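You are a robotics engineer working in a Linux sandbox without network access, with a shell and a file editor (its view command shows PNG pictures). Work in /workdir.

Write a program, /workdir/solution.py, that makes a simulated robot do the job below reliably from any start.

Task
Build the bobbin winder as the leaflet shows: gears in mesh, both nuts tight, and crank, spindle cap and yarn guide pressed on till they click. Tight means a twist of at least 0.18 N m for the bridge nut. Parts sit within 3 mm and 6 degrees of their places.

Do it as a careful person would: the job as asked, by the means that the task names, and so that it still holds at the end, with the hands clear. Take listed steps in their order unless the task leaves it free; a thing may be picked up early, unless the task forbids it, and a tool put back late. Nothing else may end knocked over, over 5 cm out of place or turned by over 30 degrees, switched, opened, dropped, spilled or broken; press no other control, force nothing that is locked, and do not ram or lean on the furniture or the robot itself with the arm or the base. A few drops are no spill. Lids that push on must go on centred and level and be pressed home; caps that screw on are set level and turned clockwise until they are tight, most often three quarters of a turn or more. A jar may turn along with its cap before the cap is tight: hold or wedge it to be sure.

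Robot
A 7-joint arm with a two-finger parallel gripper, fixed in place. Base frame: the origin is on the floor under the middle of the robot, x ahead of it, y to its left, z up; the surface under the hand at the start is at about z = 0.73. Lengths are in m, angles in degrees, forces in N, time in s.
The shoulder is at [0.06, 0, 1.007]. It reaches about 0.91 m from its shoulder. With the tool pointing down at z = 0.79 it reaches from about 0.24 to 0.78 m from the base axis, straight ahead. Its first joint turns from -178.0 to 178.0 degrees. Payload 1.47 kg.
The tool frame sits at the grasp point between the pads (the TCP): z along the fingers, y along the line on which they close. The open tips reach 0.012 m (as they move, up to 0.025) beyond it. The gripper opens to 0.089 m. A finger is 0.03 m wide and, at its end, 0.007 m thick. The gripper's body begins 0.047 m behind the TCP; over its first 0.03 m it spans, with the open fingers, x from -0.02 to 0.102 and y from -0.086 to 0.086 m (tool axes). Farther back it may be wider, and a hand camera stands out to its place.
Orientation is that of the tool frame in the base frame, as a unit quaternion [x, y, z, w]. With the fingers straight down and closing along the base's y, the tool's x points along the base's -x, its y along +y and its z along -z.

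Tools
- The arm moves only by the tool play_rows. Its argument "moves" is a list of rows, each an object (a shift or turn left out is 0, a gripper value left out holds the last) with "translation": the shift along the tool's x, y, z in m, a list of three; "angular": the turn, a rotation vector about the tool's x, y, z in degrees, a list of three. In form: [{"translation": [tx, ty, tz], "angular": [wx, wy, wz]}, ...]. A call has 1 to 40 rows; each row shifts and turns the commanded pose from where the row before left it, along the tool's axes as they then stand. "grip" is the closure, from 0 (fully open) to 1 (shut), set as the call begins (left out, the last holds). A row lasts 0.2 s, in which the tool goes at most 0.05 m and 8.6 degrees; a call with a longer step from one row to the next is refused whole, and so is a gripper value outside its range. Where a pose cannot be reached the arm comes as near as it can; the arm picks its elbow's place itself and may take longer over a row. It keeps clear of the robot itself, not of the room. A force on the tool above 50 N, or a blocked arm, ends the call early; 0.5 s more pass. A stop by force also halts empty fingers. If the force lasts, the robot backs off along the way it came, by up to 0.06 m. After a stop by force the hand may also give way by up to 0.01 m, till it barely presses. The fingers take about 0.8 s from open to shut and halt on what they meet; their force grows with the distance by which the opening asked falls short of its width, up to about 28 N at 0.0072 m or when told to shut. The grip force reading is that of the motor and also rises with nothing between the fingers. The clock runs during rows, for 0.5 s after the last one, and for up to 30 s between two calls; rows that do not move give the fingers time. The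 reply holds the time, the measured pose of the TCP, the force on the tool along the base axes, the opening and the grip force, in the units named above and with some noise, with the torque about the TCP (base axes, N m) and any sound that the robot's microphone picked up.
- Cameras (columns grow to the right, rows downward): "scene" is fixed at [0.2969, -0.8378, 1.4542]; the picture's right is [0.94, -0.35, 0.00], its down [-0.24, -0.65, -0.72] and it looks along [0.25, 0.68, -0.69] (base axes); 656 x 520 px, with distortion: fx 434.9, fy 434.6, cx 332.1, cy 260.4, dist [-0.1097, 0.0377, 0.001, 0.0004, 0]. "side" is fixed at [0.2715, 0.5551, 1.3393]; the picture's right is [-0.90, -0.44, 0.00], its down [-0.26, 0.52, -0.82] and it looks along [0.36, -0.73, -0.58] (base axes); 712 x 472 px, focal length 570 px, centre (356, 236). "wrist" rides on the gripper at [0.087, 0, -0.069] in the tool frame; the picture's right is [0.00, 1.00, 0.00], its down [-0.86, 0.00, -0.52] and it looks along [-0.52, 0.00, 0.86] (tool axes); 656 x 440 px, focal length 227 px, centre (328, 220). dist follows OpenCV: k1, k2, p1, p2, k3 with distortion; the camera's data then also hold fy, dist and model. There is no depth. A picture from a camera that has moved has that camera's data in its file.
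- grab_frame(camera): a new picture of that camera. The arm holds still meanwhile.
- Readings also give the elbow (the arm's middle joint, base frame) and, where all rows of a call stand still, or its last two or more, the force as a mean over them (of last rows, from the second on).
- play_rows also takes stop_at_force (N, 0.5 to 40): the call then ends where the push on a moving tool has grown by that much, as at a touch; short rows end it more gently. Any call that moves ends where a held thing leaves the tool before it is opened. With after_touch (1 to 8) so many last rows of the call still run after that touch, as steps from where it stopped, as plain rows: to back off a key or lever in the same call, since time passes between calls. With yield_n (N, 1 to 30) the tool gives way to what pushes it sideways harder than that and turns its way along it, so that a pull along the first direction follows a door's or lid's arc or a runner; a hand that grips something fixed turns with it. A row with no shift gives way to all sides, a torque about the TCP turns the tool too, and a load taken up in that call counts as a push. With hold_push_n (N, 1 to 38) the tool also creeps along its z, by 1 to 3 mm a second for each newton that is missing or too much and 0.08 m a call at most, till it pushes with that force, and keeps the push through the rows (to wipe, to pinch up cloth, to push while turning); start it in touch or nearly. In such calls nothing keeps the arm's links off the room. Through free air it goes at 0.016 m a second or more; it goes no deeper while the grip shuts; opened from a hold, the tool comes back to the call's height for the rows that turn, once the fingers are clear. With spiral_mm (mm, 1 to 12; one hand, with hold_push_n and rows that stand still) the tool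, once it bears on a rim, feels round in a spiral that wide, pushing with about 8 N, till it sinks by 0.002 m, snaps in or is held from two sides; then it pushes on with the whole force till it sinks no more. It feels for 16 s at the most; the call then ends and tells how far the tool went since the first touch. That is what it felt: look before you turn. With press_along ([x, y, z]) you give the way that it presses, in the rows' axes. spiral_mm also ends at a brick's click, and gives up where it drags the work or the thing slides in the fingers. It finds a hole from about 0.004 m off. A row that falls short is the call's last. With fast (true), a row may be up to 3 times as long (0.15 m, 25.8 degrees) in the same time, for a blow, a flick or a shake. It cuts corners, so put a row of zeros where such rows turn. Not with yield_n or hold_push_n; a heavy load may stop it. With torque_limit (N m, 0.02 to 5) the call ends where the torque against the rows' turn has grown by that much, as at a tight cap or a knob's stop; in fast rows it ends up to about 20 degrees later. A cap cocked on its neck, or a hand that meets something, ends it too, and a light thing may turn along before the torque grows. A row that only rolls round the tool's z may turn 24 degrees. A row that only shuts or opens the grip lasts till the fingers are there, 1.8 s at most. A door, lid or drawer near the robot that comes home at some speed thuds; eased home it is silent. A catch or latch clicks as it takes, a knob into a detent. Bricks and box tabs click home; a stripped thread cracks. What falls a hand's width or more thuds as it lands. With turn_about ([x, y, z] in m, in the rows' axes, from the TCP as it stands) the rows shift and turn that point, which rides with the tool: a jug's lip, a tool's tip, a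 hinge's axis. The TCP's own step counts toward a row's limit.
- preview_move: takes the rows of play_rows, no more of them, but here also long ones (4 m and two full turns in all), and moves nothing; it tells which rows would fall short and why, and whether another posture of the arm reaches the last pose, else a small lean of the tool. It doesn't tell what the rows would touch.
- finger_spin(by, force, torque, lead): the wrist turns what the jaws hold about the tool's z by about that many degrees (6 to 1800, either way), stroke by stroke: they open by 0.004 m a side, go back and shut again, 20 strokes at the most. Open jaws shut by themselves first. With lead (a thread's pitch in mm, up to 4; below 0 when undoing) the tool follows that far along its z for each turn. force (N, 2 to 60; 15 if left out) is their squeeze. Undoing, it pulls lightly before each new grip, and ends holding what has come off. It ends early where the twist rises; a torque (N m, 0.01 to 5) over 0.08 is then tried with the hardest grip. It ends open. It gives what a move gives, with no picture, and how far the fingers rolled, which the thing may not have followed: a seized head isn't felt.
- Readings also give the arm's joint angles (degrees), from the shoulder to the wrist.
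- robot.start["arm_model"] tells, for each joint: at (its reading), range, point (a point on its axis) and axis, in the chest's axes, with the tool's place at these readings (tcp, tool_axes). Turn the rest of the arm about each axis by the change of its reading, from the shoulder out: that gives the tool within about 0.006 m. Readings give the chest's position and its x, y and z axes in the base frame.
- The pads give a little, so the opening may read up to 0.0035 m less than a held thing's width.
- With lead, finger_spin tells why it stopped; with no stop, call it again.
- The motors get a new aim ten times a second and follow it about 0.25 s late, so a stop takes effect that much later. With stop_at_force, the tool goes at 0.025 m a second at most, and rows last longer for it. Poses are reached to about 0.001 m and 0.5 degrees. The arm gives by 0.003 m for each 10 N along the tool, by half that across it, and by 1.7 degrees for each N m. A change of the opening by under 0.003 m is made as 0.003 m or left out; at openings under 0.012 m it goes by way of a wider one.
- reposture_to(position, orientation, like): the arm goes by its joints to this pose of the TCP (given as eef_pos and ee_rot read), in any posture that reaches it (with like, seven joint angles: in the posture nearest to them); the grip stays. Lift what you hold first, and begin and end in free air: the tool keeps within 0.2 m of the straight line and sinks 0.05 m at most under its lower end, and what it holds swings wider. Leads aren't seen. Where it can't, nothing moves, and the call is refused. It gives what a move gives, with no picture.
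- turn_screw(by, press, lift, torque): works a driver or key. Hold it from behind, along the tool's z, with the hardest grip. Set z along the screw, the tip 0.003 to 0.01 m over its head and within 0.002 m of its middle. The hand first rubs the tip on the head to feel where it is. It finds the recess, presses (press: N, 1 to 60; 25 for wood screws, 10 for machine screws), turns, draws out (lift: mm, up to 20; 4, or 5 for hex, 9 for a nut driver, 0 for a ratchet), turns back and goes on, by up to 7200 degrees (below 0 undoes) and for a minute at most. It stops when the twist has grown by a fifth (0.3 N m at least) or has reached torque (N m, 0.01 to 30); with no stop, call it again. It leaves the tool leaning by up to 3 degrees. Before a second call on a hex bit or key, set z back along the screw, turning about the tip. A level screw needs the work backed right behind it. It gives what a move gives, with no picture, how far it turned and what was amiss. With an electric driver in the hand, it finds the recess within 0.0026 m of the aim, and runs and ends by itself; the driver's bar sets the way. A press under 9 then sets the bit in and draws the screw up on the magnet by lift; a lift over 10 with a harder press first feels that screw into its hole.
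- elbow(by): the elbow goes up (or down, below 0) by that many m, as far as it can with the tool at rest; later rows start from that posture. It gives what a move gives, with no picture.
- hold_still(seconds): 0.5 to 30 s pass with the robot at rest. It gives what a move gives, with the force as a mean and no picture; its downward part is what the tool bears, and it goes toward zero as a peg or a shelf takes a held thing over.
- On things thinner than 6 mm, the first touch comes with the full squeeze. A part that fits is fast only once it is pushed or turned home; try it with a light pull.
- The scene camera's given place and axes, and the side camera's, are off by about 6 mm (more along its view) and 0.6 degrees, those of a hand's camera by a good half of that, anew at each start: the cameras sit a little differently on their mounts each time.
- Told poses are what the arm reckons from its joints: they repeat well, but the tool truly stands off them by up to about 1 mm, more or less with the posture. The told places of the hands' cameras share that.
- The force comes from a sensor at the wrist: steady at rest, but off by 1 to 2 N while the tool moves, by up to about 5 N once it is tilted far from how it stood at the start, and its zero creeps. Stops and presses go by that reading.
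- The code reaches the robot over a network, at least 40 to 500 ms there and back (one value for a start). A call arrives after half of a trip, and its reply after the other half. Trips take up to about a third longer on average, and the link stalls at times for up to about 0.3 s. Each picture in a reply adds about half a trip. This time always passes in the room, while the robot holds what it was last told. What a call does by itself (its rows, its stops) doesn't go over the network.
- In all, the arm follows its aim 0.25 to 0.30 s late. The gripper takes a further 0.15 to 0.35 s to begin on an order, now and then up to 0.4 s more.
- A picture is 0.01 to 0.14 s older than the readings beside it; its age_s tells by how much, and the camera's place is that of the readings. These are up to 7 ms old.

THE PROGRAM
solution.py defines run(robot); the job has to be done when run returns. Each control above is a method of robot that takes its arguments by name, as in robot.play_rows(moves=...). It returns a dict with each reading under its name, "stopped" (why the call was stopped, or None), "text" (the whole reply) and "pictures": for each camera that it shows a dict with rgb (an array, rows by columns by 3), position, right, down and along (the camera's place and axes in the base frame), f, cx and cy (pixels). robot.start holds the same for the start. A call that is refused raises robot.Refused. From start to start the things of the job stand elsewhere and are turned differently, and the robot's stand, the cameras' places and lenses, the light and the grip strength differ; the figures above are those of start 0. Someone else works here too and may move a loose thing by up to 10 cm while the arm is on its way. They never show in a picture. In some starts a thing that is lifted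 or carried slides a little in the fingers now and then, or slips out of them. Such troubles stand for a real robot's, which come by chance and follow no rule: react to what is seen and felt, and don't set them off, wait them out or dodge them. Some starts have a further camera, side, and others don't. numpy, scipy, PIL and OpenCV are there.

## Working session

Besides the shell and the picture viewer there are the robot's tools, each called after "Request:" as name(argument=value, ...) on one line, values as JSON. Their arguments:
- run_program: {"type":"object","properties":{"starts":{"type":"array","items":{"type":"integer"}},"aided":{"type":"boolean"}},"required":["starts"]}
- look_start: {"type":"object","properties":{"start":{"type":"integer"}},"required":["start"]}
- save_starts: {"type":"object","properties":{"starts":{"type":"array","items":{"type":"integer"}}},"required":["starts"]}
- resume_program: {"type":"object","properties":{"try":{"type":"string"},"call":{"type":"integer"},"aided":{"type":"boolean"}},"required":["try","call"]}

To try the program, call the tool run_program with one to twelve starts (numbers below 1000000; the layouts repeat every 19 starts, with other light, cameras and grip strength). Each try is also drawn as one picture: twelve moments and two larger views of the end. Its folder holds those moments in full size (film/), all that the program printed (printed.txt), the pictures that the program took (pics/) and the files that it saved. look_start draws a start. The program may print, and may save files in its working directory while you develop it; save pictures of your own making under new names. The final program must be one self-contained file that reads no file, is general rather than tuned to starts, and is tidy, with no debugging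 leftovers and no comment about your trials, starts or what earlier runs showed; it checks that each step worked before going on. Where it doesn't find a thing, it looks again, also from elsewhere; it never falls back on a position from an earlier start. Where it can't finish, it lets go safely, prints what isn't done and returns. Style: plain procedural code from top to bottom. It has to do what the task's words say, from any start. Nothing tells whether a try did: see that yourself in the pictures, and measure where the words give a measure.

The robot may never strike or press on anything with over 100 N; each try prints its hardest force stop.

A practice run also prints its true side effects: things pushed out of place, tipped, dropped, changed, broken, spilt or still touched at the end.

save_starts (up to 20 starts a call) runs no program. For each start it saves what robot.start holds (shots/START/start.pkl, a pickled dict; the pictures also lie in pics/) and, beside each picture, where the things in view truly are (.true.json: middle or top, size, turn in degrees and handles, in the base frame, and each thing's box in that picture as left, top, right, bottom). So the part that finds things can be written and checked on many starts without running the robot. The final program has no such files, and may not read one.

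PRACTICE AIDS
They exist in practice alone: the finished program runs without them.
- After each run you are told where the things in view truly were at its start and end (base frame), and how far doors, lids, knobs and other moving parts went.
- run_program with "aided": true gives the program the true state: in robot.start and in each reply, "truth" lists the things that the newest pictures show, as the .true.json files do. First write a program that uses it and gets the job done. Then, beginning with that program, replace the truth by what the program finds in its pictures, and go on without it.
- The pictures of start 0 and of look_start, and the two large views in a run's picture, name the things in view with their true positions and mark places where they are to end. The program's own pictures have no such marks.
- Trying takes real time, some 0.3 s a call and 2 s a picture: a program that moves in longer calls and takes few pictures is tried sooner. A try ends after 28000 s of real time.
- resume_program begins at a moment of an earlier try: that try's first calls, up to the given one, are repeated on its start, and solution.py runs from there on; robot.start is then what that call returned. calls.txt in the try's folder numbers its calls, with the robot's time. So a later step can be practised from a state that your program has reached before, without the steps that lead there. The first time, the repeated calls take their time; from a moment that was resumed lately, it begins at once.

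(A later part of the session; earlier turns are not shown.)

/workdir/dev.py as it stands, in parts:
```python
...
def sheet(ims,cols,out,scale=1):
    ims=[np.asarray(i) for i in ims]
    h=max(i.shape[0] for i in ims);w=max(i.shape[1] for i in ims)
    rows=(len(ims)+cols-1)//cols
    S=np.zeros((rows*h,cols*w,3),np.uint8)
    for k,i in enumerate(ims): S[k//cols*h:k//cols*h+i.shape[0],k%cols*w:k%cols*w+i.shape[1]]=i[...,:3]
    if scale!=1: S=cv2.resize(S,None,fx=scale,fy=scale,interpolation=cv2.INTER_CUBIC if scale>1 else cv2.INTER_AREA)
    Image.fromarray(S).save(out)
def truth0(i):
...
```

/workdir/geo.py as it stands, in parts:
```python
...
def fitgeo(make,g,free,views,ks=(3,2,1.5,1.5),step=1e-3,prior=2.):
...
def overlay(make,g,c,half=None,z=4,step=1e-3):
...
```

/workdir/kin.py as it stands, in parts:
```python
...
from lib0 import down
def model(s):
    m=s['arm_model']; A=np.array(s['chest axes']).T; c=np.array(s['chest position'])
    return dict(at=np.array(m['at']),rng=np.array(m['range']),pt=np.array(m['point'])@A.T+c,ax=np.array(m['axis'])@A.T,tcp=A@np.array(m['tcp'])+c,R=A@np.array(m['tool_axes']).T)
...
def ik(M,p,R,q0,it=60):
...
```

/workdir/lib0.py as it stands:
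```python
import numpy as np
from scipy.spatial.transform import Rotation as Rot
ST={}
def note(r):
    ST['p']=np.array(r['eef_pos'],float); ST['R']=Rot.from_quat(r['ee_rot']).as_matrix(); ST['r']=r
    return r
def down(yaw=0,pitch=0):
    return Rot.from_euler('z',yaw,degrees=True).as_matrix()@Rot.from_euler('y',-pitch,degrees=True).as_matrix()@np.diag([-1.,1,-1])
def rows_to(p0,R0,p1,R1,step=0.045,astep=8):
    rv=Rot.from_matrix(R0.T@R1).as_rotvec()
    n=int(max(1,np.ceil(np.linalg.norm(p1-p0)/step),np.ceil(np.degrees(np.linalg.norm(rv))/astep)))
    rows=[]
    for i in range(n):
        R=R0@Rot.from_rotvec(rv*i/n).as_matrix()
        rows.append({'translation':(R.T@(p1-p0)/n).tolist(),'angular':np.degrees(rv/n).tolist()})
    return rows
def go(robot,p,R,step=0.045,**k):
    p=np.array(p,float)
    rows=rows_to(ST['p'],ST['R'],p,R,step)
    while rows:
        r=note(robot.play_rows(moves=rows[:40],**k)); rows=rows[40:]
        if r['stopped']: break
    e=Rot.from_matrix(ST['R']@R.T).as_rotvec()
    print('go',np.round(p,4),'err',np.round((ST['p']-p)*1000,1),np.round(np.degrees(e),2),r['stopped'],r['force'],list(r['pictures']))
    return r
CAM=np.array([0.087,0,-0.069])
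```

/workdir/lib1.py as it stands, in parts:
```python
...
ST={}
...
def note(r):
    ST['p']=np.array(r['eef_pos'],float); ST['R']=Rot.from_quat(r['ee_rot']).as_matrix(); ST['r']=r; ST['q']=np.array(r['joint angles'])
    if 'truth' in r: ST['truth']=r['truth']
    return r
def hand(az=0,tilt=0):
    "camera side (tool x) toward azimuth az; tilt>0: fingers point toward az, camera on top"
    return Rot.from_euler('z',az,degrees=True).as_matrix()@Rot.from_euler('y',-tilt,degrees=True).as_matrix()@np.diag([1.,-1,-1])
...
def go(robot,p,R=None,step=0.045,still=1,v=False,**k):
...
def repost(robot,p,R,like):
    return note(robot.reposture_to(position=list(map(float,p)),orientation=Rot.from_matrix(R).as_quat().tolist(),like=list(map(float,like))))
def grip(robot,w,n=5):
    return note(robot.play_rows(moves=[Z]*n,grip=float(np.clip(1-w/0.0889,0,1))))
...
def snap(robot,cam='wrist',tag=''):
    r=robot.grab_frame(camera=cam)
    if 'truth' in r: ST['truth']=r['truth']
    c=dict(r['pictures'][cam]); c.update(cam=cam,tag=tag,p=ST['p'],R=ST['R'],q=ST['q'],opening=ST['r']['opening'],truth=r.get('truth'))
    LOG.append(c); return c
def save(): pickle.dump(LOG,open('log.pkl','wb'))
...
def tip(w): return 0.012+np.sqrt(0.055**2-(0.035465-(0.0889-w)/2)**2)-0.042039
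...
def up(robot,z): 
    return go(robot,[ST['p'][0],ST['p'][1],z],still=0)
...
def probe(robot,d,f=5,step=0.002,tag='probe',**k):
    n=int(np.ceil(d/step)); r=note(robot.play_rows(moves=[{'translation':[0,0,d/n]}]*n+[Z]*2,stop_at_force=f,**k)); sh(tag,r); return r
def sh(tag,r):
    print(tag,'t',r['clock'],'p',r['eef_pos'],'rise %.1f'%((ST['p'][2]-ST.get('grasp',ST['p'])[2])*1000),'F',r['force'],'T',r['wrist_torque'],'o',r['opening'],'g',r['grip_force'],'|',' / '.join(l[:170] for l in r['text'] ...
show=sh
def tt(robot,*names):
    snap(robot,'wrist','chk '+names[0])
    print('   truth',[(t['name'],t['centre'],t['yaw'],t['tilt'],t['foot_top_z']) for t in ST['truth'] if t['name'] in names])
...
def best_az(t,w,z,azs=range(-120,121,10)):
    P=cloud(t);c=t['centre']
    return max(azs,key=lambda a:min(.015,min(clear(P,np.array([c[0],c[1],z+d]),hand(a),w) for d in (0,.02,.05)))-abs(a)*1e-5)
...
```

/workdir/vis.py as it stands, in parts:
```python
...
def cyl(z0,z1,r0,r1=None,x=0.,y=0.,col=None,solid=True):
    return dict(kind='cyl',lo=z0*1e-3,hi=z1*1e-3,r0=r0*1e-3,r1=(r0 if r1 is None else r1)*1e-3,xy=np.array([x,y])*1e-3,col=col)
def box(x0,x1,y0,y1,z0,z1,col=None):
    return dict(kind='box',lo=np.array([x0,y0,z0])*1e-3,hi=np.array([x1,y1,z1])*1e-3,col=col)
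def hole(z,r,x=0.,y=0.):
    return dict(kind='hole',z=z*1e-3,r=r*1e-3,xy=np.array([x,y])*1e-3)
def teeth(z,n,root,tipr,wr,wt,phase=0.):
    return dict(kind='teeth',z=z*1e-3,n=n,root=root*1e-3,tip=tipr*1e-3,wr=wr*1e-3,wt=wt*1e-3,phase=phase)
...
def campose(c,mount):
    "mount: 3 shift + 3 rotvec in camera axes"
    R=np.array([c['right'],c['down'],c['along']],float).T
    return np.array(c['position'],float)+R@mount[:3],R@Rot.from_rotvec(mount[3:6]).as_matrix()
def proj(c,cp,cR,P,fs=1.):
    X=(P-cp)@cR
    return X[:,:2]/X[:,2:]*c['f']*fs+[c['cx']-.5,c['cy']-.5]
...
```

Request:
run_program(starts=[8], aided=true)

```text
start 8: the program ran to its end; ended at 223 s after 148 calls; force stops 0; side effects: none; picture: runs/004_start8/film.png
truly, at the start (base frame, m): spindle gear middle [0.474, 0.406, 0.8], turned 82.0 degrees; double gear middle [0.362, 0.128, 0.748], turned -32.0 degrees; large gear middle [0.593, 0.293, 0.768], turned -85.0 degrees; spacer middle [0.701, 0.271, 0.749], turned -157.0 degrees; spacer middle [0.676, 0.432, 0.749], turned -76.0 degrees; bridge middle [0.7, 0.045, 0.735], turned -98.0 degrees; drive collar middle [0.463, -0.359, 0.736], turned 3.0 degrees; wooden bobbin middle [0.405, 0.01, 0.763], turned 5.0 degrees; tension disc middle [0.751, -0.342, 0.734], turned -97.0 degrees; tension weight middle [0.382, -0.439, 0.739], turned 13.0 degrees; bridge nut middle [0.713, -0.242, 0.736], turned 107.0 degrees; bridge nut middle [0.337, -0.381, 0.736], turned -68.0 degrees; crank middle [0.683, -0.442, 0.741], turned 34.0 degrees; spindle cap middle [0.615, -0.464, 0.739], turned -49.0 degrees; yarn guide middle [0.591, -0.315, 0.738], turned -101.0 degrees; winder base middle [0.563, 0.01, 0.766], turned -90.0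 degrees
truly, at the end (base frame, m): spindle gear middle [0.474, 0.406, 0.8], turned 82.0 degrees; double gear middle [0.362, 0.128, 0.748], turned -32.0 degrees; large gear middle [0.593, 0.293, 0.768], turned -85.0 degrees; spacer middle [0.701, 0.271, 0.749], turned -157.0 degrees; spacer middle [0.676, 0.432, 0.749], turned -76.0 degrees; bridge middle [0.7, 0.045, 0.735], turned -98.0 degrees; drive collar middle [0.463, -0.359, 0.736], turned 3.0 degrees; wooden bobbin middle [0.405, 0.01, 0.763], turned 5.0 degrees; tension disc middle [0.751, -0.342, 0.734], turned -97.0 degrees; tension weight middle [0.382, -0.439, 0.739], turned 13.0 degrees; bridge nut middle [0.713, -0.242, 0.736], turned 107.0 degrees; bridge nut middle [0.337, -0.381, 0.736], turned -68.0 degrees; crank middle [0.683, -0.442, 0.741], turned 34.0 degrees; spindle cap middle [0.615, -0.464, 0.739], turned -49.0 degrees; yarn guide middle [0.591, -0.315, 0.738], turned -101.0 degrees; locking pin middle [0.496, 0.503, 0.758], turned -90.0 degrees
go [ 0.4048 -0.4204  0.9198] err [ 7.3 -8.   0.2] [ 0.23 -0.3  53.09] None [-0.1, -0.1, 0.2] [   4.   86. -110.   95.   84.  109.  175.]
go [ 0.4396 -0.368   0.9199] err [-31.4  -7.5   0.3] [ 0.25  0.13 88.33] None [0.0, -0.1, 0.0] [  11.   93. -116.  105.   86.  116.  175.]
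go [0.6303 0.2785 0.92  ] err [ 1.5 -1.1  0.8] [ 0.11 -0.02 -0.23] None [0.5, -0.4, 0.1] [ 168.  -53. -116.   73.  -46.   81. -110.]
go [0.6303 0.2785 0.827 ] err [-1.5  0.6 -1.4] [-0.09  0.13  0.34] None [0.0, -0.1, 0.0] [ 168.  -58. -120.   80.  -51.   71. -107.]
go [0.4709 0.4459 0.92  ] err [ 24.2 -23.1  -0.7] [ 0.17 -0.32 -2.98] None [-0.2, -0.2, 0.0] [175. -67. -91.  82. -67.  92. 166.]
go [0.4709 0.4459 0.891 ] err [ 23.2 -21.8  26.1] [ 0.25 -0.23 -2.98] None [0.0, -0.3, -0.1] [176. -65. -93.  82. -65.  90. 166.]
```

```bash
cd /workdir; cat > t.py <<'E'
from geo import *
L=pickle.load(open('runs/004_start8/log.pkl','rb'))
ims=[]
seen={}
for c in L:
    seen[c['tag']]=seen.get(c['tag'],0)+1
    t=c['thing']; cp,cR=campose(c,np.zeros(6)); u,v=proj(c,cp,cR,np.array([t['centre']]))[0]
    h=int(max(t['size'])*0.62*227/np.linalg.norm(cp-t['centre']))+6
    if seen[c['tag']]==2 and c['tag']!='bridge':
        I=np.pad(c['rgb'],((200,200),(200,200),(0,0)))[int(v)+200-h:int(v)+200+h,int(u)+200-h:int(u)+200+h][::-1,::-1]
        ims.append(cv2.resize(I,(360,360),interpolation=cv2.INTER_CUBIC))
print(seen)
sheet(ims,4,'v/a.png')
print([ (c['q'].round(0)[[0,2,6]]) for c in L[:16]])
E
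python3 t.py
```

```text
{'tension weight': 4, 'bridge nut': 4, 'drive collar': 4, 'yarn guide': 4, 'wooden bobbin': 4, 'bridge': 4, 'double gear': 4, 'large gear': 4, 'spindle gear': 4}
[array([-30., -24., 120.]), array([ 15., -93.,   2.]), array([  9., -88., -93.]), array([  -1.,  -81., -173.]), array([   8.,  -75., -175.]), array([ 19., -86., -98.]), array([ 26., -92.,  -2.]), array([ 18., -95.,  86.]), array([  18., -100.,   92.]), array([ 27., -98.,   3.]), array([ 21., -95., -94.]), array([  13.,  -91., -175.]), array([  10.,  -91., -166.]), array([ 20., -94., -87.]), array([ 25., -96.,   9.]), array([ 15., -97., 100.])]
```

View /workdir/v/a.png

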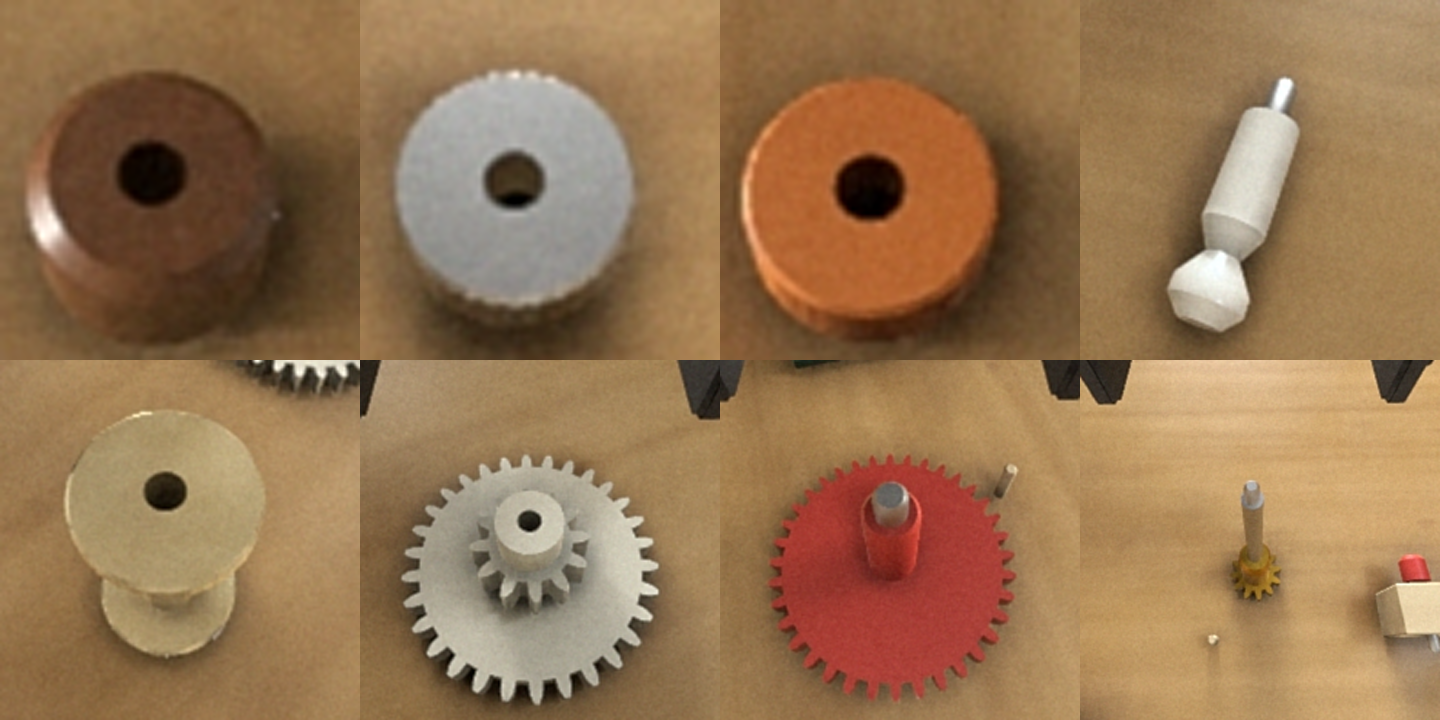

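```bash
cd /workdir; cat > g_parts.py <<'E'
from geo import *
L=pickle.load(open('runs/004_start8/log.pkl','rb'))
def ring(g): return [cyl(0,g['H']-g['c'],g['r']),cyl(g['H']-g['c'],g['H'],g['r'],g['r']-g['c']),hole(g['H'],g['hr'])]
def bob(g): return [cyl(0,g['t'],20),cyl(g['t'],66-g['t'],g['r']),cyl(66-g['t'],66,g['R']),hole(66,g['hr'])]
def dg(g): return [cyl(0,g['t'],g['ro']),teeth(g['t'],30,g['ro'],g['ti'],g['wr'],g['wt'],g['p1']),cyl(g['t'],g['t2'],g['ro2']),teeth(g['t2'],12,g['ro2'],g['ti2'],g['wr2'],g['wt2'],g['p2']),cyl(g['t2'],g['H'],g['r']),hole(g['H'],g['hr'])]
def lg(g): return [cyl(g['t']-8,g['t'],g['ro']),teeth(g['t'],36,g['ro'],g['ti'],g['wr'],g['wt'],g['p1']),cyl(g['t'],g['t2'],g['r']),cyl(g['t2'],g['H']-g['c'],g['r2']),cyl(g['H']-g['c'],g['H'],g['r2'],g['r3'])]
def sg(g): return [cyl(0,g['t'],g['ro']),teeth(g['t'],12,g['ro'],g['ti'],g['wr'],g['wt'],g['p1']),cyl(g['t'],g['t2'],g['r']),cyl(g['t2'],g['t3'],g['r2']),cyl(g['t3'],g['H'],g['r3'])]
def br(g): return [box(-g['L'],g['L'],-g['W'],g['W'],0,10),hole(10,g['r1'],x=g['x1']),hole(10,g['r2'],x=g['x2']),hole(10,g['r2'],x=g['x3']),hole(10,g['r1'],x=g['x4'])]
def gd(g): return [cyl(-33,g['a'],g['r0']),cyl(g['a'],g['b'],g['r1']),cyl(g['b'],g['c'],g['r1'],g['r2']),cyl(g['c'],g['d'],g['r2'],g['r3']),cyl(g['d'],33,g['r3'],g['r4'])]
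M={};ims=[]
def run(n,make,g,fixed=(),first=(),**pose):
    V=[c for c in L if c['tag']==n];t=V[0]['thing']
    G=dict(X=t['centre'][0]*1e3,Y=t['centre'][1]*1e3,Z=730,yaw=t['yaw']);G.update(pose);G.update(M);G.update(g)
    print(n,t['centre'],t['yaw'])
    G=fitgeo(make,G,['X','Y','mx','my']+list(first),V,ks=(6,4,2),prior=5)
    G=fitgeo(make,G,['X','Y','mx','my']+[k for k in g if k not in fixed],V,ks=(3,2,1.5,1.5))
    h={'bridge':70,'large gear':75,'double gear':75,'spindle gear':70,'yarn guide':70,'wooden bobbin':70}.get(n,38)
    ims.append(cv2.resize(overlay(make,G,V[2],h,z=6 if h<40 else 3),(450,450),interpolation=cv2.INTER_AREA))
    return G
if __name__=='__main__':
    V=[c for c in L if c['tag']=='bridge'];t=V[0]['thing']
    g=dict(X=700,Y=45,Z=730,yaw=-98,L=122,W=18,r1=3.3,r2=9,x1=-108.5,x2=-45.5,x3=67,x4=108.5)
    g=fitgeo(br,g,['X','Y','yaw','mx','my','mz','rx','ry','rz'],V,ks=(8,5,3,2),prior=2)
    M.update({k:g[k] for k in ('mx','my','mz','rx','ry','rz')})
    run('bridge',br,dict(L=122,W=18,r1=3.3,r2=9,x1=-108.5,x2=-45.5,x3=67,x4=108.5),first=['yaw'])
    run('tension weight',ring,dict(H=18,c=2,r=12,hr=3.3),['H'])
    run('bridge nut',ring,dict(H=12,c=.6,r=13,hr=3),['H'])
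    run('drive collar',ring,dict(H=12,c=1,r=15,hr=4.3),['H'])
    run('wooden bobbin',bob,dict(t=4,r=7,R=20,hr=4.3))
    run('double gear',dg,dict(t=9,ro=34.5,ti=39.5,wr=2.2,wt=.8,p1=0,t2=24,ro2=12,ti2=17,wr2=2,wt2=.7,p2=0,H=37,r=9,hr=3),['H'])
    run('large gear',lg,dict(t=20,ro=42,ti=47,wr=2.2,wt=.8,p1=0,t2=62,r=8,H=77,r2=5,r3=3.5,c=2),['H'])
    run('spindle gear',sg,dict(t=9,ro=12,ti=17,wr=2,wt=.7,p1=0,t2=50,r=8,t3=130,r2=4,H=141,r3=2.5),['H'])
    run('yarn guide',gd,dict(a=-21,r0=3.5,b=12,r1=8,c=19,r2=4,d=28,r3=9,r4=5),first=['yaw'],Z=738.5,pitch=89,yaw=-101+90)
    sheet(ims,3,'v/a.png')
E
time python3 g_parts.py
```

```text
mad 0.24 1862 X=699.98 Y=44.96 yaw=-105.83 mx=4.03 my=2.76 mz=-4.49 rx=-0.45 ry=-4.01 rz=7.03
bridge [0.7, 0.045, 0.735] -98.0
mad 0.302 1694 X=700.13 Y=44.68 mx=3.86 my=2.47 yaw=-98.16
mad 0.188 1687 X=700.14 Y=44.70 mx=3.92 my=2.53 L=120.71 W=17.95 r1=2.39 r2=9.01 x1=-107.77 x2=-45.62 x3=67.50 x4=107.62
tension weight [0.382, -0.439, 0.739] 13.0
mad 0.39 1211 X=382.00 Y=-439.42 mx=4.56 my=2.88
mad 0.31 1206 X=381.92 Y=-439.39 mx=4.53 my=2.93 c=2.01 r=11.89 hr=3.17
bridge nut [0.337, -0.381, 0.736] -68.0
mad 0.427 1290 X=336.43 Y=-381.61 mx=4.36 my=3.23
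mad 0.336 1290 X=336.41 Y=-381.58 mx=4.34 my=3.46 c=-0.01 r=12.73 hr=3.08
drive collar [0.463, -0.359, 0.736] 3.0
mad 0.393 1475 X=461.83 Y=-359.53 mx=4.41 my=2.79
mad 0.266 1475 X=461.77 Y=-359.52 mx=4.38 my=3.18 c=0.00 r=14.70 hr=4.00
wooden bobbin [0.405, 0.01, 0.763] 5.0
mad 0.568 1439 X=404.35 Y=9.65 mx=4.31 my=3.13
mad 0.463 1444 X=404.31 Y=9.65 mx=4.32 my=3.27 t=3.62 r=7.47 R=19.73 hr=4.20
double gear [0.362, 0.128, 0.748] -32.0
mad 0.39 2984 X=362.20 Y=127.14 mx=4.56 my=2.55
mad 0.192 2992 X=362.22 Y=127.17 mx=4.51 my=2.72 t=10.13 ro=34.42 ti=38.94 wr=1.53 wt=2.80 p1=-1.50 t2=23.93 ro2=12.03 ti2=16.79 wr2=0.63 wt2=-0.25 p2=1.85 r=9.00 hr=2.99
large gear [0.593, 0.293, 0.768] -85.0
mad 0.474 3164 X=593.05 Y=291.63 mx=4.46 my=2.55
mad 0.252 3199 X=593.06 Y=291.63 mx=4.41 my=2.89 t=22.42 ro=41.78 ti=45.94 wr=7.36 wt=-3.28 p1=0.63 t2=66.28 r=7.89 r2=5.04 r3=3.77 c=2.62
spindle gear [0.474, 0.406, 0.8] 82.0
mad 0.574 2192 X=475.22 Y=405.21 mx=4.45 my=2.69
mad 0.302 2210 X=475.01 Y=405.25 mx=4.32 my=2.66 t=7.18 ro=12.40 ti=16.79 wr=2.11 wt=1.28 p1=5.81 t2=49.07 r=8.84 t3=129.33 r2=3.89 r3=1.54
yarn guide [0.591, -0.315, 0.738] -101.0
mad 0.594 1400 X=590.63 Y=-315.99 mx=4.46 my=2.90 yaw=-11.87
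mad 0.181 1382 X=590.79 Y=-316.00 mx=4.41 my=2.93 a=-20.92 r0=1.71 b=11.02 r1=7.94 c=17.99 r2=4.29 d=28.80 r3=9.00 r4=4.56
real	0m30.201s
user	0m37.860s
sys	0m0.554s
```

View /workdir/v/a.png

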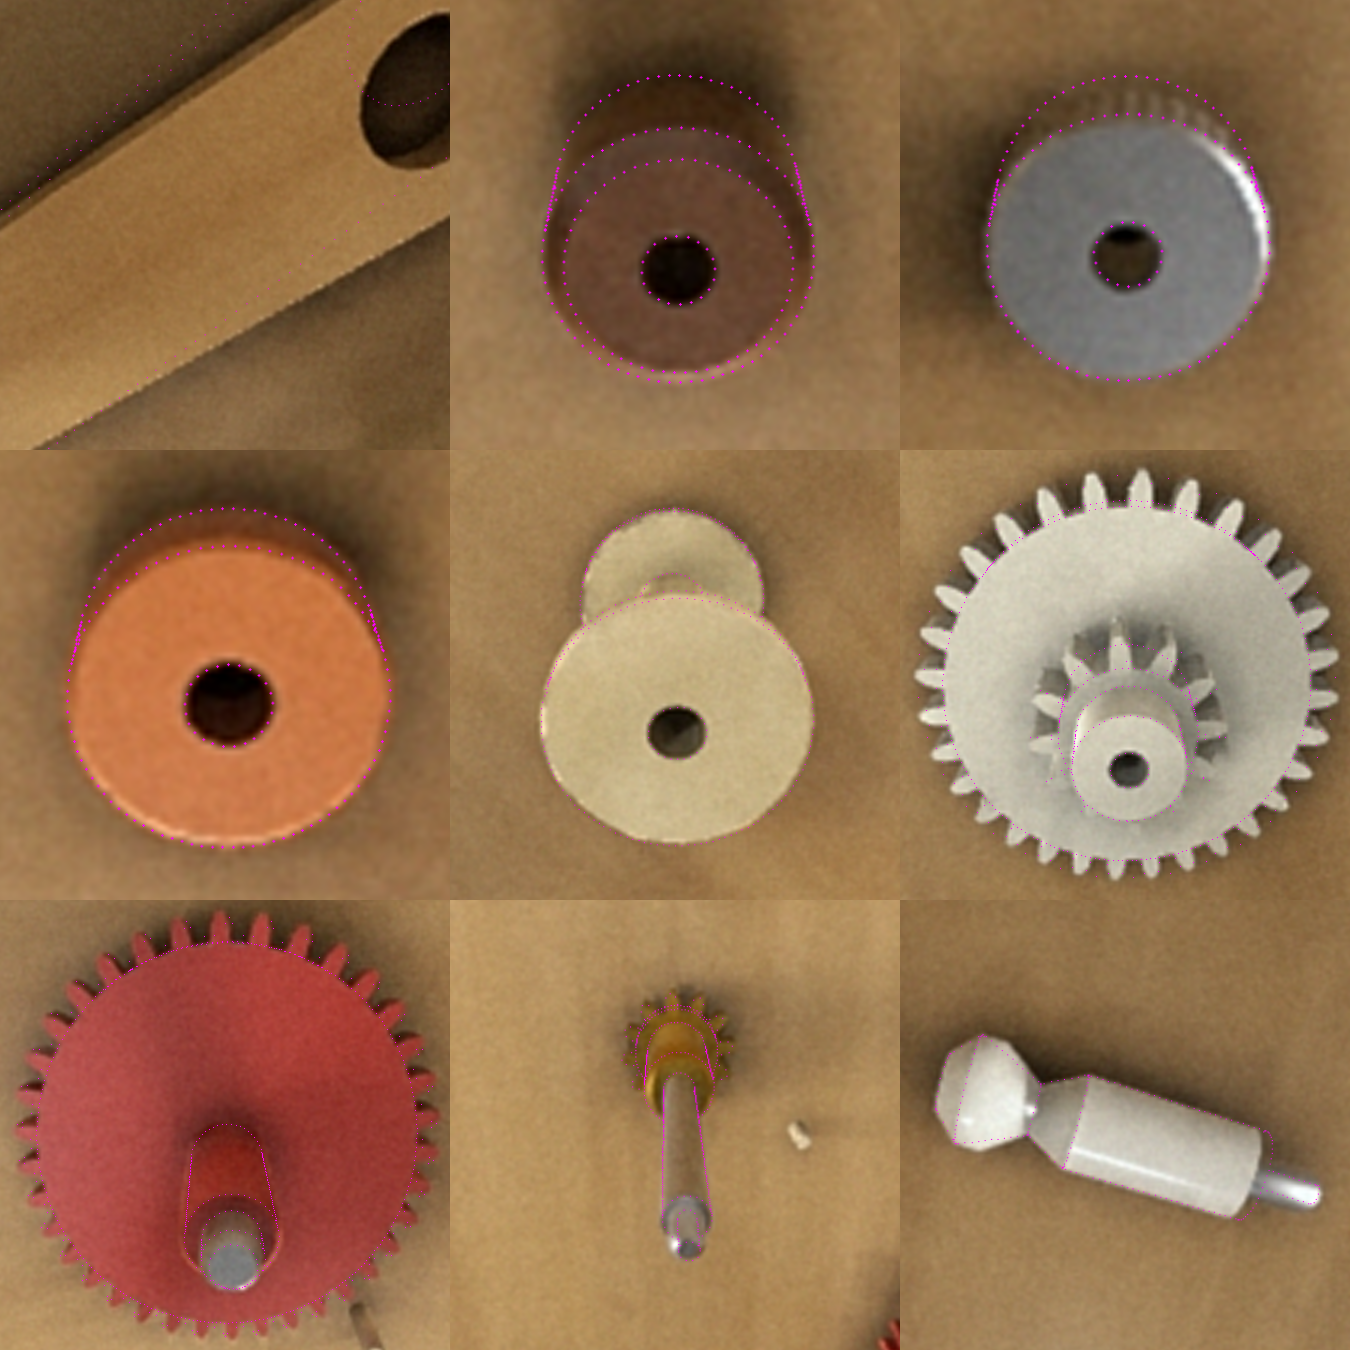

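```bash
cd /workdir; sed -i "s/g=fitgeo(br,g,\['X','Y','yaw','mx','my','mz','rx','ry','rz'\],V,ks=(8,5,3,2),prior=2)/g=fitgeo(br,g,['X','Y','mx','my','mz'],V,ks=(8,5,3,2),prior=2);g=fitgeo(br,g,['X','Y','mx','my','mz','rx','ry','rz'],V,ks=(2,2),prior=2)/; s/r0=3.5,b=12/r0=2.8,b=11/; s/t=20,ro=42/t=22.5,ro=42/; s/t2=62,r=8/t2=66,r=8/" g_parts.py; python3 g_parts.py | awk 'NR==2||/ t=| c=| a=| L=/'
```

```text
mad 0.254 1769 X=700.02 Y=45.21 mx=-1.99 my=2.51 mz=-4.53 rx=-0.50 ry=-0.03 rz=0.32
mad 0.176 1808 X=699.94 Y=44.58 mx=-1.95 my=2.49 L=121.45 W=18.03 r1=3.49 r2=9.87 x1=-107.92 x2=-45.15 x3=66.88 x4=107.94
mad 0.307 1196 X=381.87 Y=-439.33 mx=-1.66 my=2.62 c=2.01 r=11.86 hr=3.17
mad 0.314 1290 X=336.51 Y=-381.70 mx=-1.82 my=3.20 c=-0.01 r=12.73 hr=3.05
mad 0.29 1474 X=461.73 Y=-359.71 mx=-1.80 my=2.85 c=-0.00 r=14.69 hr=4.00
mad 0.452 1451 X=404.29 Y=9.58 mx=-1.87 my=2.98 t=3.71 r=7.56 R=19.71 hr=4.20
mad 0.189 2979 X=362.25 Y=127.25 mx=-1.64 my=2.44 t=10.19 ro=34.39 ti=39.47 wr=2.13 wt=1.09 p1=0.33 t2=24.10 ro2=12.01 ti2=16.08 wr2=2.11 wt2=0.37 p2=0.27 r=9.00 hr=2.99
mad 0.214 3187 X=593.20 Y=291.78 mx=-1.76 my=2.62 t=22.40 ro=41.76 ti=46.64 wr=2.02 wt=1.10 p1=0.58 t2=65.97 r=7.81 r2=5.02 r3=3.78 c=2.65
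mad 0.297 2199 X=474.89 Y=405.43 mx=-1.80 my=3.21 t=12.27 ro=12.11 ti=15.66 wr=1.15 wt=2.63 p1=-0.76 t2=53.62 r=8.59 t3=131.46 r2=3.82 r3=2.42
mad 0.177 1379 X=590.91 Y=-316.01 mx=-1.68 my=2.64 a=-20.45 r0=1.70 b=11.04 r1=7.94 c=18.05 r2=4.30 d=28.81 r3=9.01 r4=4.57
```

```bash
cd /workdir
python3 - <<'E'
s=open('/workdir/kin.py').read()
s=s[s.index('def model'):s.index('if __name__')]
open('/workdir/lib1.py','a').write(s+'''
def planar(p,R):
    M=ST['M'];b=np.degrees(np.arctan2(p[1]-.2*R[1,2],p[0]-.06-.2*R[0,2]));x=R[:,0]
    az=np.degrees(np.arctan2(x[1],x[0]))
    q=np.array([b,20,0,110,0,50,np.clip((b-az+180)%360-180,-170,170)])
    for k in range(4):
        q[2]=0;q,ok=ik(M,np.array(p),R,q)
    return q,ok
def jump(robot,p,R):
    q,ok=planar(p,R);t=ST['r']['clock'];r=repost(robot,p,R,q)
    if not ok or np.abs(ST['q']-q).max()>5 or np.linalg.norm(ST['p']-p)>.002: print('jump',ok,q.round(0),ST['q'].round(0),(ST['p']-p)*1000,r['clock']-t)
    return r
def fine(robot,p,R,v=False):
    p=np.array(p,float);go(robot,p,R,still=2)
    if v: print('  fine',((ST['p']-p)*1000).round(1),np.degrees(Rot.from_matrix(ST['R']@R.T).as_rotvec()).round(2))
def pick(robot,t,w,ztip,az=None,margin=0.016,c=None):
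    c=t['centre'] if c is None else c;z=0.73+ztip+tip(w);wo=min(.0889,w+margin)
    if az is None: az=best_az(t,wo,z)
    up(robot,0.95);grip(robot,wo,1)
    jump(robot,[c[0],c[1],0.95],hand(az))
    fine(robot,[c[0],c[1],z+0.02],hand(az))
    r=go(robot,[c[0],c[1],z],hand(az),step=0.004,stop_at_force=6)
    ST['grasp']=ST['p'].copy()
    r=grip(robot,0,3); sh('closed az %d'%az,r)
    return az
def over(robot,xy,rise,az,high=0.1):
    z=ST['grasp'][2]
    up(robot,max(z+high,z+rise+.02,.95));jump(robot,[xy[0],xy[1],ST['p'][2]],hand(az))
    fine(robot,[xy[0],xy[1],z+rise+.01],hand(az))
    fine(robot,[xy[0],xy[1],z+rise],hand(az),True)
def begin(robot):
    note(robot.start); ST['all']=ST['truth'];ST['M']=model(robot.start)
    ST['b']=np.array([0.563,0.21])
def th(n,k=0): return [t for t in ST['all'] if t['name']==n][k]
def release(robot,w):
    r=grip(robot,w,3);up(robot,.95)
''')
E
cat lib1.py > solution.py; cat >> solution.py <<'E'
def run(robot):
    begin(robot);b=ST['b']
    az=pick(robot,th('double gear'),.018,.026)
    tt(robot,'double gear')
    xy=b+[0,.012]
    over(robot,xy,.044,0); tt(robot,'double gear')
    z=ST['grasp'][2]
    for o in ((0,0),(1,0),(2,0),(3,0),(-2,0),(0,2),(0,-2)):
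        fine(robot,[*(xy+np.array(o)*1e-3),z+.044],hand(0),True)
        probe(robot,.012,5,tag=str(o)); up(robot,z+.046)
    fine(robot,[*(xy+[.003,0.002]),z+.043],hand(0),True)
    r=note(robot.play_rows(moves=[Z]*5,hold_push_n=8,spiral_mm=5));sh('spiral',r)
    r=probe(robot,.04,6);tt(robot,'double gear')
    release(robot,.034);tt(robot,'double gear')
    az=pick(robot,th('spindle gear'),.008,.095)
    tt(robot,'spindle gear')
    xy=b+[0,-.0405]
    over(robot,xy,.044,0);tt(robot,'spindle gear')
    probe(robot,.04,5);tt(robot,'spindle gear','double gear')
    save()
E
```

```text
(no output)
```

Request:
run_program(starts=[14], aided=true)

```text
start 14: the program ran to its end; ended at 93 s after 54 calls; force stops 0; side effects: bw spindle is still touched; picture: runs/005_start14/film.png
truly, at the start (base frame, m): spindle gear middle [0.446, 0.381, 0.8], turned 62.0 degrees; double gear middle [0.425, 0.467, 0.748], turned -176.0 degrees; large gear middle [0.41, 0.255, 0.768], turned 92.0 degrees; spacer middle [0.548, 0.491, 0.749], turned -163.0 degrees; spacer middle [0.58, 0.417, 0.749], turned -88.0 degrees; bridge middle [0.692, 0.243, 0.735], turned -108.0 degrees; drive collar middle [0.596, -0.065, 0.736], turned -32.0 degrees; wooden bobbin middle [0.74, -0.079, 0.763], turned 134.0 degrees; tension disc middle [0.454, 0.168, 0.734], turned 19.0 degrees; tension weight middle [0.757, -0.149, 0.739], turned 115.0 degrees; bridge nut middle [0.472, -0.087, 0.736], turned 108.0 degrees; bridge nut middle [0.483, -0.145, 0.736], turned -139.0 degrees; crank middle [0.847, -0.117, 0.741], turned 24.0 degrees; spindle cap middle [0.436, 0.063, 0.739], turned -162.0 degrees; yarn guide middle [0.543, -0.268, 0.738], turned -114.0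 degrees; winder base middle [0.563, 0.21, 0.766], turned -90.0 degrees
truly, at the end (base frame, m): spindle gear middle [0.564, 0.17, 0.811], turned 62.0 degrees; double gear middle [0.563, 0.222, 0.758], turned -174.0 degrees; large gear middle [0.41, 0.255, 0.768], turned 92.0 degrees; spacer middle [0.548, 0.491, 0.749], turned -163.0 degrees; spacer middle [0.58, 0.417, 0.749], turned -88.0 degrees; bridge middle [0.692, 0.243, 0.735], turned -108.0 degrees; drive collar middle [0.596, -0.065, 0.736], turned -32.0 degrees; wooden bobbin middle [0.74, -0.079, 0.763], turned 134.0 degrees; tension disc middle [0.454, 0.168, 0.734], turned 19.0 degrees; tension weight middle [0.757, -0.149, 0.739], turned 115.0 degrees; bridge nut middle [0.472, -0.087, 0.736], turned 108.0 degrees; bridge nut middle [0.483, -0.145, 0.736], turned -139.0 degrees; crank middle [0.847, -0.117, 0.741], turned 24.0 degrees; spindle cap middle [0.436, 0.063, 0.739], turned -162.0 degrees; yarn guide middle [0.543, -0.268, 0.738], turned -114.0 degrees; winder base middle [0.563, 0.21, 0.766], turned -90.0 degrees
3, -0.01, 0.0] o 0.0179 g 27.5 | stopped in row 5: the force on the tool changed by as much as was asked; the commanded pose now lies on the row's line, as far along as the tool got
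  fine [ 0.3 -0.4  0.2] [0.11 0.23 0.34]
(-2, 0) t 43.4 p [0.5624, 0.2221, 0.8135] rise 32.5 F [2.5, 0.6, 0.1] T [0.09, -0.11, 0.0] o 0.0179 g 28.0 | 
  fine [-0.3  0.1  0.2] [ 0.11  0.23 -0.11]
(0, 2) t 47.7 p [0.5634, 0.2246, 0.8211] rise 40.1 F [0.3, -0.3, 0.2] T [0.04, 0.07, 0.0] o 0.0179 g 27.6 | stopped in row 5: the force on the tool changed by as much as was asked; the commanded pose now lies on the row's line, as far along as the tool got
  fine [ 0.2  0.2 -0.2] [-0.34 -0.34 -0.11]
(0, -2) t 51.9 p [0.5633, 0.2203, 0.8212] rise 40.2 F [0.3, -0.3, 0.2] T [0.04, 0.03, 0.01] o 0.0179 g 27.9 | stopped in row 5: the force on the tool changed by as much as was asked; the commanded pose now lies on the row's line, as far along as the tool got
  fine [-0.2 -0.2 -0.4] [-0.11  0.    0.23]
spiral t 63.6 p [0.5628, 0.2222, 0.7907] rise 9.7 F [0.2, -0.4, 0.9] T [0.04, 0.07, 0.0] o 0.0179 g 27.4 | the tool went since the first touch: [-0.0043, -0.002, -0.0302] / stopped in row 5: it sank and bears again, or is held from two sides; the commanded pose is now the measured one
probe t 65.0 p [0.5631, 0.2223, 0.7907] rise 9.7 F [0.3, -0.3, 0.5] T [0.07, 0.04, 0.0] o 0.0179 g 28.1 | stopped in row 3: the force on the tool changed by as much as was asked; the commanded pose now lies on the row's line, as far along as the tool got
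   truth [('double gear', [0.563, 0.222, 0.759], -174.0, 0, [0.74, 0.777])]
   truth [('double gear', [0.563, 0.222, 0.758], -174.0, 0, [0.74, 0.777])]
closed az 0 t 78.9 p [0.4458, 0.3812, 0.8499] rise 0.2 F [0.6, -0.4, 0.1] T [0.06, 0.06, 0.01] o 0.008 g 27.7 | 
   truth [('spindle gear', [0.446, 0.381, 0.801], 62.0, 0, [0.73, 0.871])]
go [0.563  0.1695 0.9037] err [ 0.5 -2.2 -1. ] [ 0.11  0.11 -0.34] None [0.3, -0.2, -1.4] [ 19.  15.  -1. 109.   0.  56.  18.]
  fine [0.5 0.9 0.8] [-0.46 -0.11  0.23]
   truth [('spindle gear', [0.563, 0.17, 0.845], 62.0, 0, [0.775, 0.916])]
probe t 92.2 p [0.5639, 0.1705, 0.86] rise 10.3 F [0.1, -0.6, -0.2] T [0.07, 0.02, 0.0] o 0.008 g 27.9 | stopped in row 20: the force on the tool changed by as much as was asked; the commanded pose now lies on the row's line, as far along as the tool got
   truth [('spindle gear', [0.564, 0.17, 0.811], 62.0, 1, [0.74, 0.881]), ('double gear', [0.563, 0.222, 0.758], -174.0, 0, [0.74, 0.777])]
```

```bash
cd /workdir; cat $(ls -d runs/*|tail -1)/printed.txt | cut -c1-420 | head -22
```

```text
closed az 0 t 14.0 p [0.4254, 0.4669, 0.7811] rise 0.1 F [0.3, -0.1, -0.1] T [0.03, 0.03, 0.0] o 0.0179 g 28.3 | 
   truth [('double gear', [0.425, 0.467, 0.749], -176.0, 0, [0.73, 0.767])]
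  fine [-0.6  0.1 -0.2] [0.11 0.23 0.  ]
   truth [('double gear', [0.562, 0.222, 0.792], -176.0, 0, [0.774, 0.811])]
  fine [0.2 0.1 0.5] [ 0.23 -0.34  0.  ]
(0, 0) t 25.3 p [0.563, 0.2222, 0.8124] rise 31.4 F [0.1, -0.3, -0.6] T [0.05, 0.01, 0.0] o 0.0179 g 28.2 | 
  fine [ 0.3 -0.5  0.3] [0.11 0.23 0.  ]
(1, 0) t 30.1 p [0.5641, 0.2225, 0.8127] rise 31.7 F [-2.3, 0.0, -1.1] T [0.02, 0.11, 0.0] o 0.0179 g 27.9 | 
  fine [0.5 0.1 0.2] [-0.46  0.   -0.11]
(2, 0) t 34.4 p [0.5653, 0.2227, 0.8196] rise 38.6 F [0.2, -0.2, -0.7] T [0.02, 0.03, 0.0] o 0.0179 g 28.0 | stopped in row 5: the force on the tool changed by as much as was asked; the commanded pose now lies on the row's line, as far along as the tool got
  fine [ 0.2 -0.1  0.2] [ 0.23 -0.34 -0.11]
(3, 0) t 38.6 p [0.5661, 0.2222, 0.821] rise 40.0 F [0.1, -0.2, 0.0] T [0.03, -0.01, 0.0] o 0.0179 g 27.5 | stopped in row 5: the force on the tool changed by as much as was asked; the commanded pose now lies on the row's line, as far along as the tool got
  fine [ 0.3 -0.4  0.2] [0.11 0.23 0.34]
(-2, 0) t 43.4 p [0.5624, 0.2221, 0.8135] rise 32.5 F [2.5, 0.6, 0.1] T [0.09, -0.11, 0.0] o 0.0179 g 28.0 | 
  fine [-0.3  0.1  0.2] [ 0.11  0.23 -0.11]
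(0, 2) t 47.7 p [0.5634, 0.2246, 0.8211] rise 40.1 F [0.3, -0.3, 0.2] T [0.04, 0.07, 0.0] o 0.0179 g 27.6 | stopped in row 5: the force on the tool changed by as much as was asked; the commanded pose now lies on the row's line, as far along as the tool got
  fine [ 0.2  0.2 -0.2] [-0.34 -0.34 -0.11]
(0, -2) t 51.9 p [0.5633, 0.2203, 0.8212] rise 40.2 F [0.3, -0.3, 0.2] T [0.04, 0.03, 0.01] o 0.0179 g 27.9 | stopped in row 5: the force on the tool changed by as much as was asked; the commanded pose now lies on the row's line, as far along as the tool got
  fine [-0.2 -0.2 -0.4] [-0.11  0.    0.23]
spiral t 63.6 p [0.5628, 0.2222, 0.7907] rise 9.7 F [0.2, -0.4, 0.9] T [0.04, 0.07, 0.0] o 0.0179 g 27.4 | the tool went since the first touch: [-0.0043, -0.002, -0.0302] / stopped in row 5: it sank and bears again, or is held from two sides; the commanded pose is now the measured one
probe t 65.0 p [0.5631, 0.2223, 0.7907] rise 9.7 F [0.3, -0.3, 0.5] T [0.07, 0.04, 0.0] o 0.0179 g 28.1 | stopped in row 3: the force on the tool changed by as much as was asked; the commanded pose now lies on the row's line, as far along as the tool got
   truth [('double gear', [0.563, 0.222, 0.759], -174.0, 0, [0.74, 0.777])]
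```

```bash
cd /workdir; tail -2 runs/005_start14/calls.txt; python3 - <<'E'
import pickle
from dev import *
s=pickle.load(open('shots/14/start.pkl','rb'))
S={k:s[k] for k in ('arm_model','chest axes','chest position')}
open('lib1.py','a').write('\nS0=%r\nT14=%r\n'%(S,truth0(14))+'''
def begin(robot):
    note(robot.start); ST['all']=[dict(t) for t in T14];ST['M']=model(S0)
    ST['b']=np.array([0.563,0.21])
def moved(t,xy,z0):
    h=t['foot_top_z'][1]-t['foot_top_z'][0];t['centre']=[xy[0],xy[1],.73+z0+h/2];t['foot_top_z']=[.73+z0,.73+z0+h]
def roll(robot,deg,**k):
    n=int(np.ceil(abs(deg)/k.pop('astep',8)));r=note(robot.play_rows(moves=[{'angular':[0,0,deg/n]}]*n,**k));sh('roll %g'%deg,r);return r
''')
E
sed -i "s/' \/ '.join(l\[:170\] for l/' \/ '.join(l.split('; the commanded')[0][:130] for l/" lib1.py
cat lib1.py > solution.py; cat >> solution.py <<'E'
def run(robot):
    begin(robot);b=ST['b'];ST['grasp']=np.array([0,0,.8497]);z=.8497
    xy=b+[0,-.0405]
    go(robot,[*xy,z+.025],hand(0));fine(robot,[*xy,z+.025],hand(15))
    probe(robot,.02,4);tt(robot,'spindle gear','double gear')
    roll(robot,15,hold_push_n=3,astep=2);tt(robot,'spindle gear','double gear')
    probe(robot,.02,4);tt(robot,'spindle gear','double gear')
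    release(robot,.03);tt(robot,'spindle gear','double gear')
    moved(th('double gear'),b+[0,.012],.01);moved(th('spindle gear'),xy,.01)
    az=pick(robot,th('large gear'),.016,.04);tt(robot,'large gear')
    up(robot,1.0)
    c=robot.grab_frame(camera='side')['pictures']['side']
    P=np.array(c['position'])+0.42*np.array(c['along'])
    jump(robot,P,hand(0));snap(robot,'side','under')
    xy=b+[0,.072]
    over(robot,xy,.044,0);tt(robot,'large gear')
    probe(robot,.04,4);tt(robot,'large gear','double gear')
    roll(robot,8,hold_push_n=3,astep=1)
    probe(robot,.02,4);tt(robot,'large gear','double gear','spindle gear')
    roll(robot,10,astep=2);tt(robot,'large gear','double gear','spindle gear')
    release(robot,.03);moved(th('large gear'),xy,.01)
    for k,y in ((0,.135),(1,-.082)):
        az=pick(robot,th('spacer',k),.018,.022);xy=b+[0,y]
        over(robot,xy,.075,np.sign(y)*90);tt(robot,'spacer')
        probe(robot,.07,4);tt(robot,'spacer')
        release(robot,.028);moved(th('spacer',k),xy,.01)
    t=th('bridge')
    az=pick(robot,t,.036,.001,az=t['yaw']+180);tt(robot,'bridge')
    save()
E
```

```text
53 92.2 s play_rows
54 92.4 s grab_frame
```

Request:
resume_program(try="runs/005_start14", call=53, aided=true)

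```text
start 14: the program crashed; ended at 122 s after 21 calls; force stops 0; side effects: bw big is still touched; picture: runs/006_start14/film.png
truly, at the start (base frame, m): spindle gear middle [0.446, 0.381, 0.8], turned 62.0 degrees; double gear middle [0.425, 0.467, 0.748], turned -176.0 degrees; large gear middle [0.41, 0.255, 0.768], turned 92.0 degrees; spacer middle [0.548, 0.491, 0.749], turned -163.0 degrees; spacer middle [0.58, 0.417, 0.749], turned -88.0 degrees; bridge middle [0.692, 0.243, 0.735], turned -108.0 degrees; drive collar middle [0.596, -0.065, 0.736], turned -32.0 degrees; wooden bobbin middle [0.74, -0.079, 0.763], turned 134.0 degrees; tension disc middle [0.454, 0.168, 0.734], turned 19.0 degrees; tension weight middle [0.757, -0.149, 0.739], turned 115.0 degrees; bridge nut middle [0.472, -0.087, 0.736], turned 108.0 degrees; bridge nut middle [0.483, -0.145, 0.736], turned -139.0 degrees; crank middle [0.847, -0.117, 0.741], turned 24.0 degrees; spindle cap middle [0.436, 0.063, 0.739], turned -162.0 degrees; yarn guide middle [0.543, -0.268, 0.738], turned -114.0 degrees; winder base middle [0.563, 0.21, 0.766], turned -90.0 degrees
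truly, at the end (base frame, m): spindle gear middle [0.563, 0.17, 0.81], turned 61.0 degrees; double gear middle [0.563, 0.222, 0.758], turned -164.0 degrees; large gear middle [0.409, 0.254, 0.973], turned 92.0 degrees; spacer middle [0.548, 0.491, 0.749], turned -163.0 degrees; spacer middle [0.58, 0.417, 0.749], turned -88.0 degrees; bridge middle [0.692, 0.243, 0.735], turned -108.0 degrees; drive collar middle [0.596, -0.065, 0.736], turned -32.0 degrees; wooden bobbin middle [0.74, -0.079, 0.763], turned 134.0 degrees; tension disc middle [0.454, 0.168, 0.734], turned 19.0 degrees; tension weight middle [0.757, -0.149, 0.739], turned 115.0 degrees; bridge nut middle [0.472, -0.087, 0.736], turned 108.0 degrees; bridge nut middle [0.483, -0.145, 0.736], turned -139.0 degrees; crank middle [0.847, -0.117, 0.741], turned 24.0 degrees; spindle cap middle [0.436, 0.063, 0.739], turned -162.0 degrees; yarn guide middle [0.543, -0.268, 0.738], turned -114.0 degrees; winder base middle [0.563, 0.21, 0.766], turned -90.0 degrees
probe t 97.8 p [0.5635, 0.1698, 0.8597] rise 10.0 F [0.3, -0.1, -0.4] T [0.04, -0.02, 0.0] o 0.008 g 28.0 | stopped in row 10: the force on the tool changed by as much as was asked
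   truth [('spindle gear', [0.563, 0.17, 0.811], 76.0, 0, [0.74, 0.881]), ('double gear', [0.563, 0.222, 0.758], -170.0, 0, [0.74, 0.777])]
roll 15 t 100.7 p [0.5632, 0.1697, 0.8596] rise 9.9 F [-0.4, -0.9, 2.8] T [0.06, 0.07, 0.0] o 0.008 g 27.7 | 
   truth [('spindle gear', [0.563, 0.17, 0.81], 61.0, 0, [0.74, 0.881]), ('double gear', [0.563, 0.222, 0.758], -164.0, 0, [0.74, 0.777])]
probe t 102.5 p [0.563, 0.1696, 0.8596] rise 9.9 F [0.4, -0.2, 0.5] T [0.05, -0.01, 0.0] o 0.008 g 27.8 | stopped in row 3: the force on the tool changed by as much as was asked
   truth [('spindle gear', [0.563, 0.169, 0.811], 61.0, 0, [0.74, 0.881]), ('double gear', [0.563, 0.222, 0.758], -164.0, 0, [0.74, 0.777])]
   truth [('spindle gear', [0.563, 0.17, 0.81], 61.0, 0, [0.74, 0.881]), ('double gear', [0.563, 0.222, 0.758], -164.0, 0, [0.74, 0.777])]
jump True [ 36.  -6.   0. 126.   0.  60.  36.] [ 28.  -6.   8. 126.   1.  60.  35.] [ 1.1 -0.2  0.1] 2.200000000000003
closed az 0 t 118.8 p [0.41, 0.2555, 0.7951] rise 0.2 F [0.2, -0.2, 0.1] T [0.03, 0.04, 0.0] o 0.0179 g 27.4 | 
   truth [('large gear', [0.41, 0.255, 0.769], 92.0, 0, [0.73, 0.807])]
Traceback (most recent call last):
  File "solution.py", line 196, in run
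    jump(robot,P,hand(0));snap(robot,'side','under')
    ~~~~^^^^^^^^^^^^^^^^^
  File "solution.py", line 145, in jump
    q,ok=planar(p,R);t=ST['r']['clock'];r=repost(robot,p,R,q)
                                          ~~~~~~^^^^^^^^^^^^^
  File "solution.py", line 35, in repost
    return note(robot.reposture_to(position=list(map(float,p)),orientation=Rot.from_matrix(R).as_quat().tolist(),like=list(map(float,like))))
                ~~~~~~~~~~~~~~~~~~^^^^^^^^^^^^^^^^^^^^^^^^^^^^^^^^^^^^^^^^^^^^^^^^^^^^^^^^^^^^^^^^^^^^^^^^^^^^^^^^^^^^^^^^^^^^^^^^^^^^^^^^^^
Refused: it found no way there; nothing moved
```

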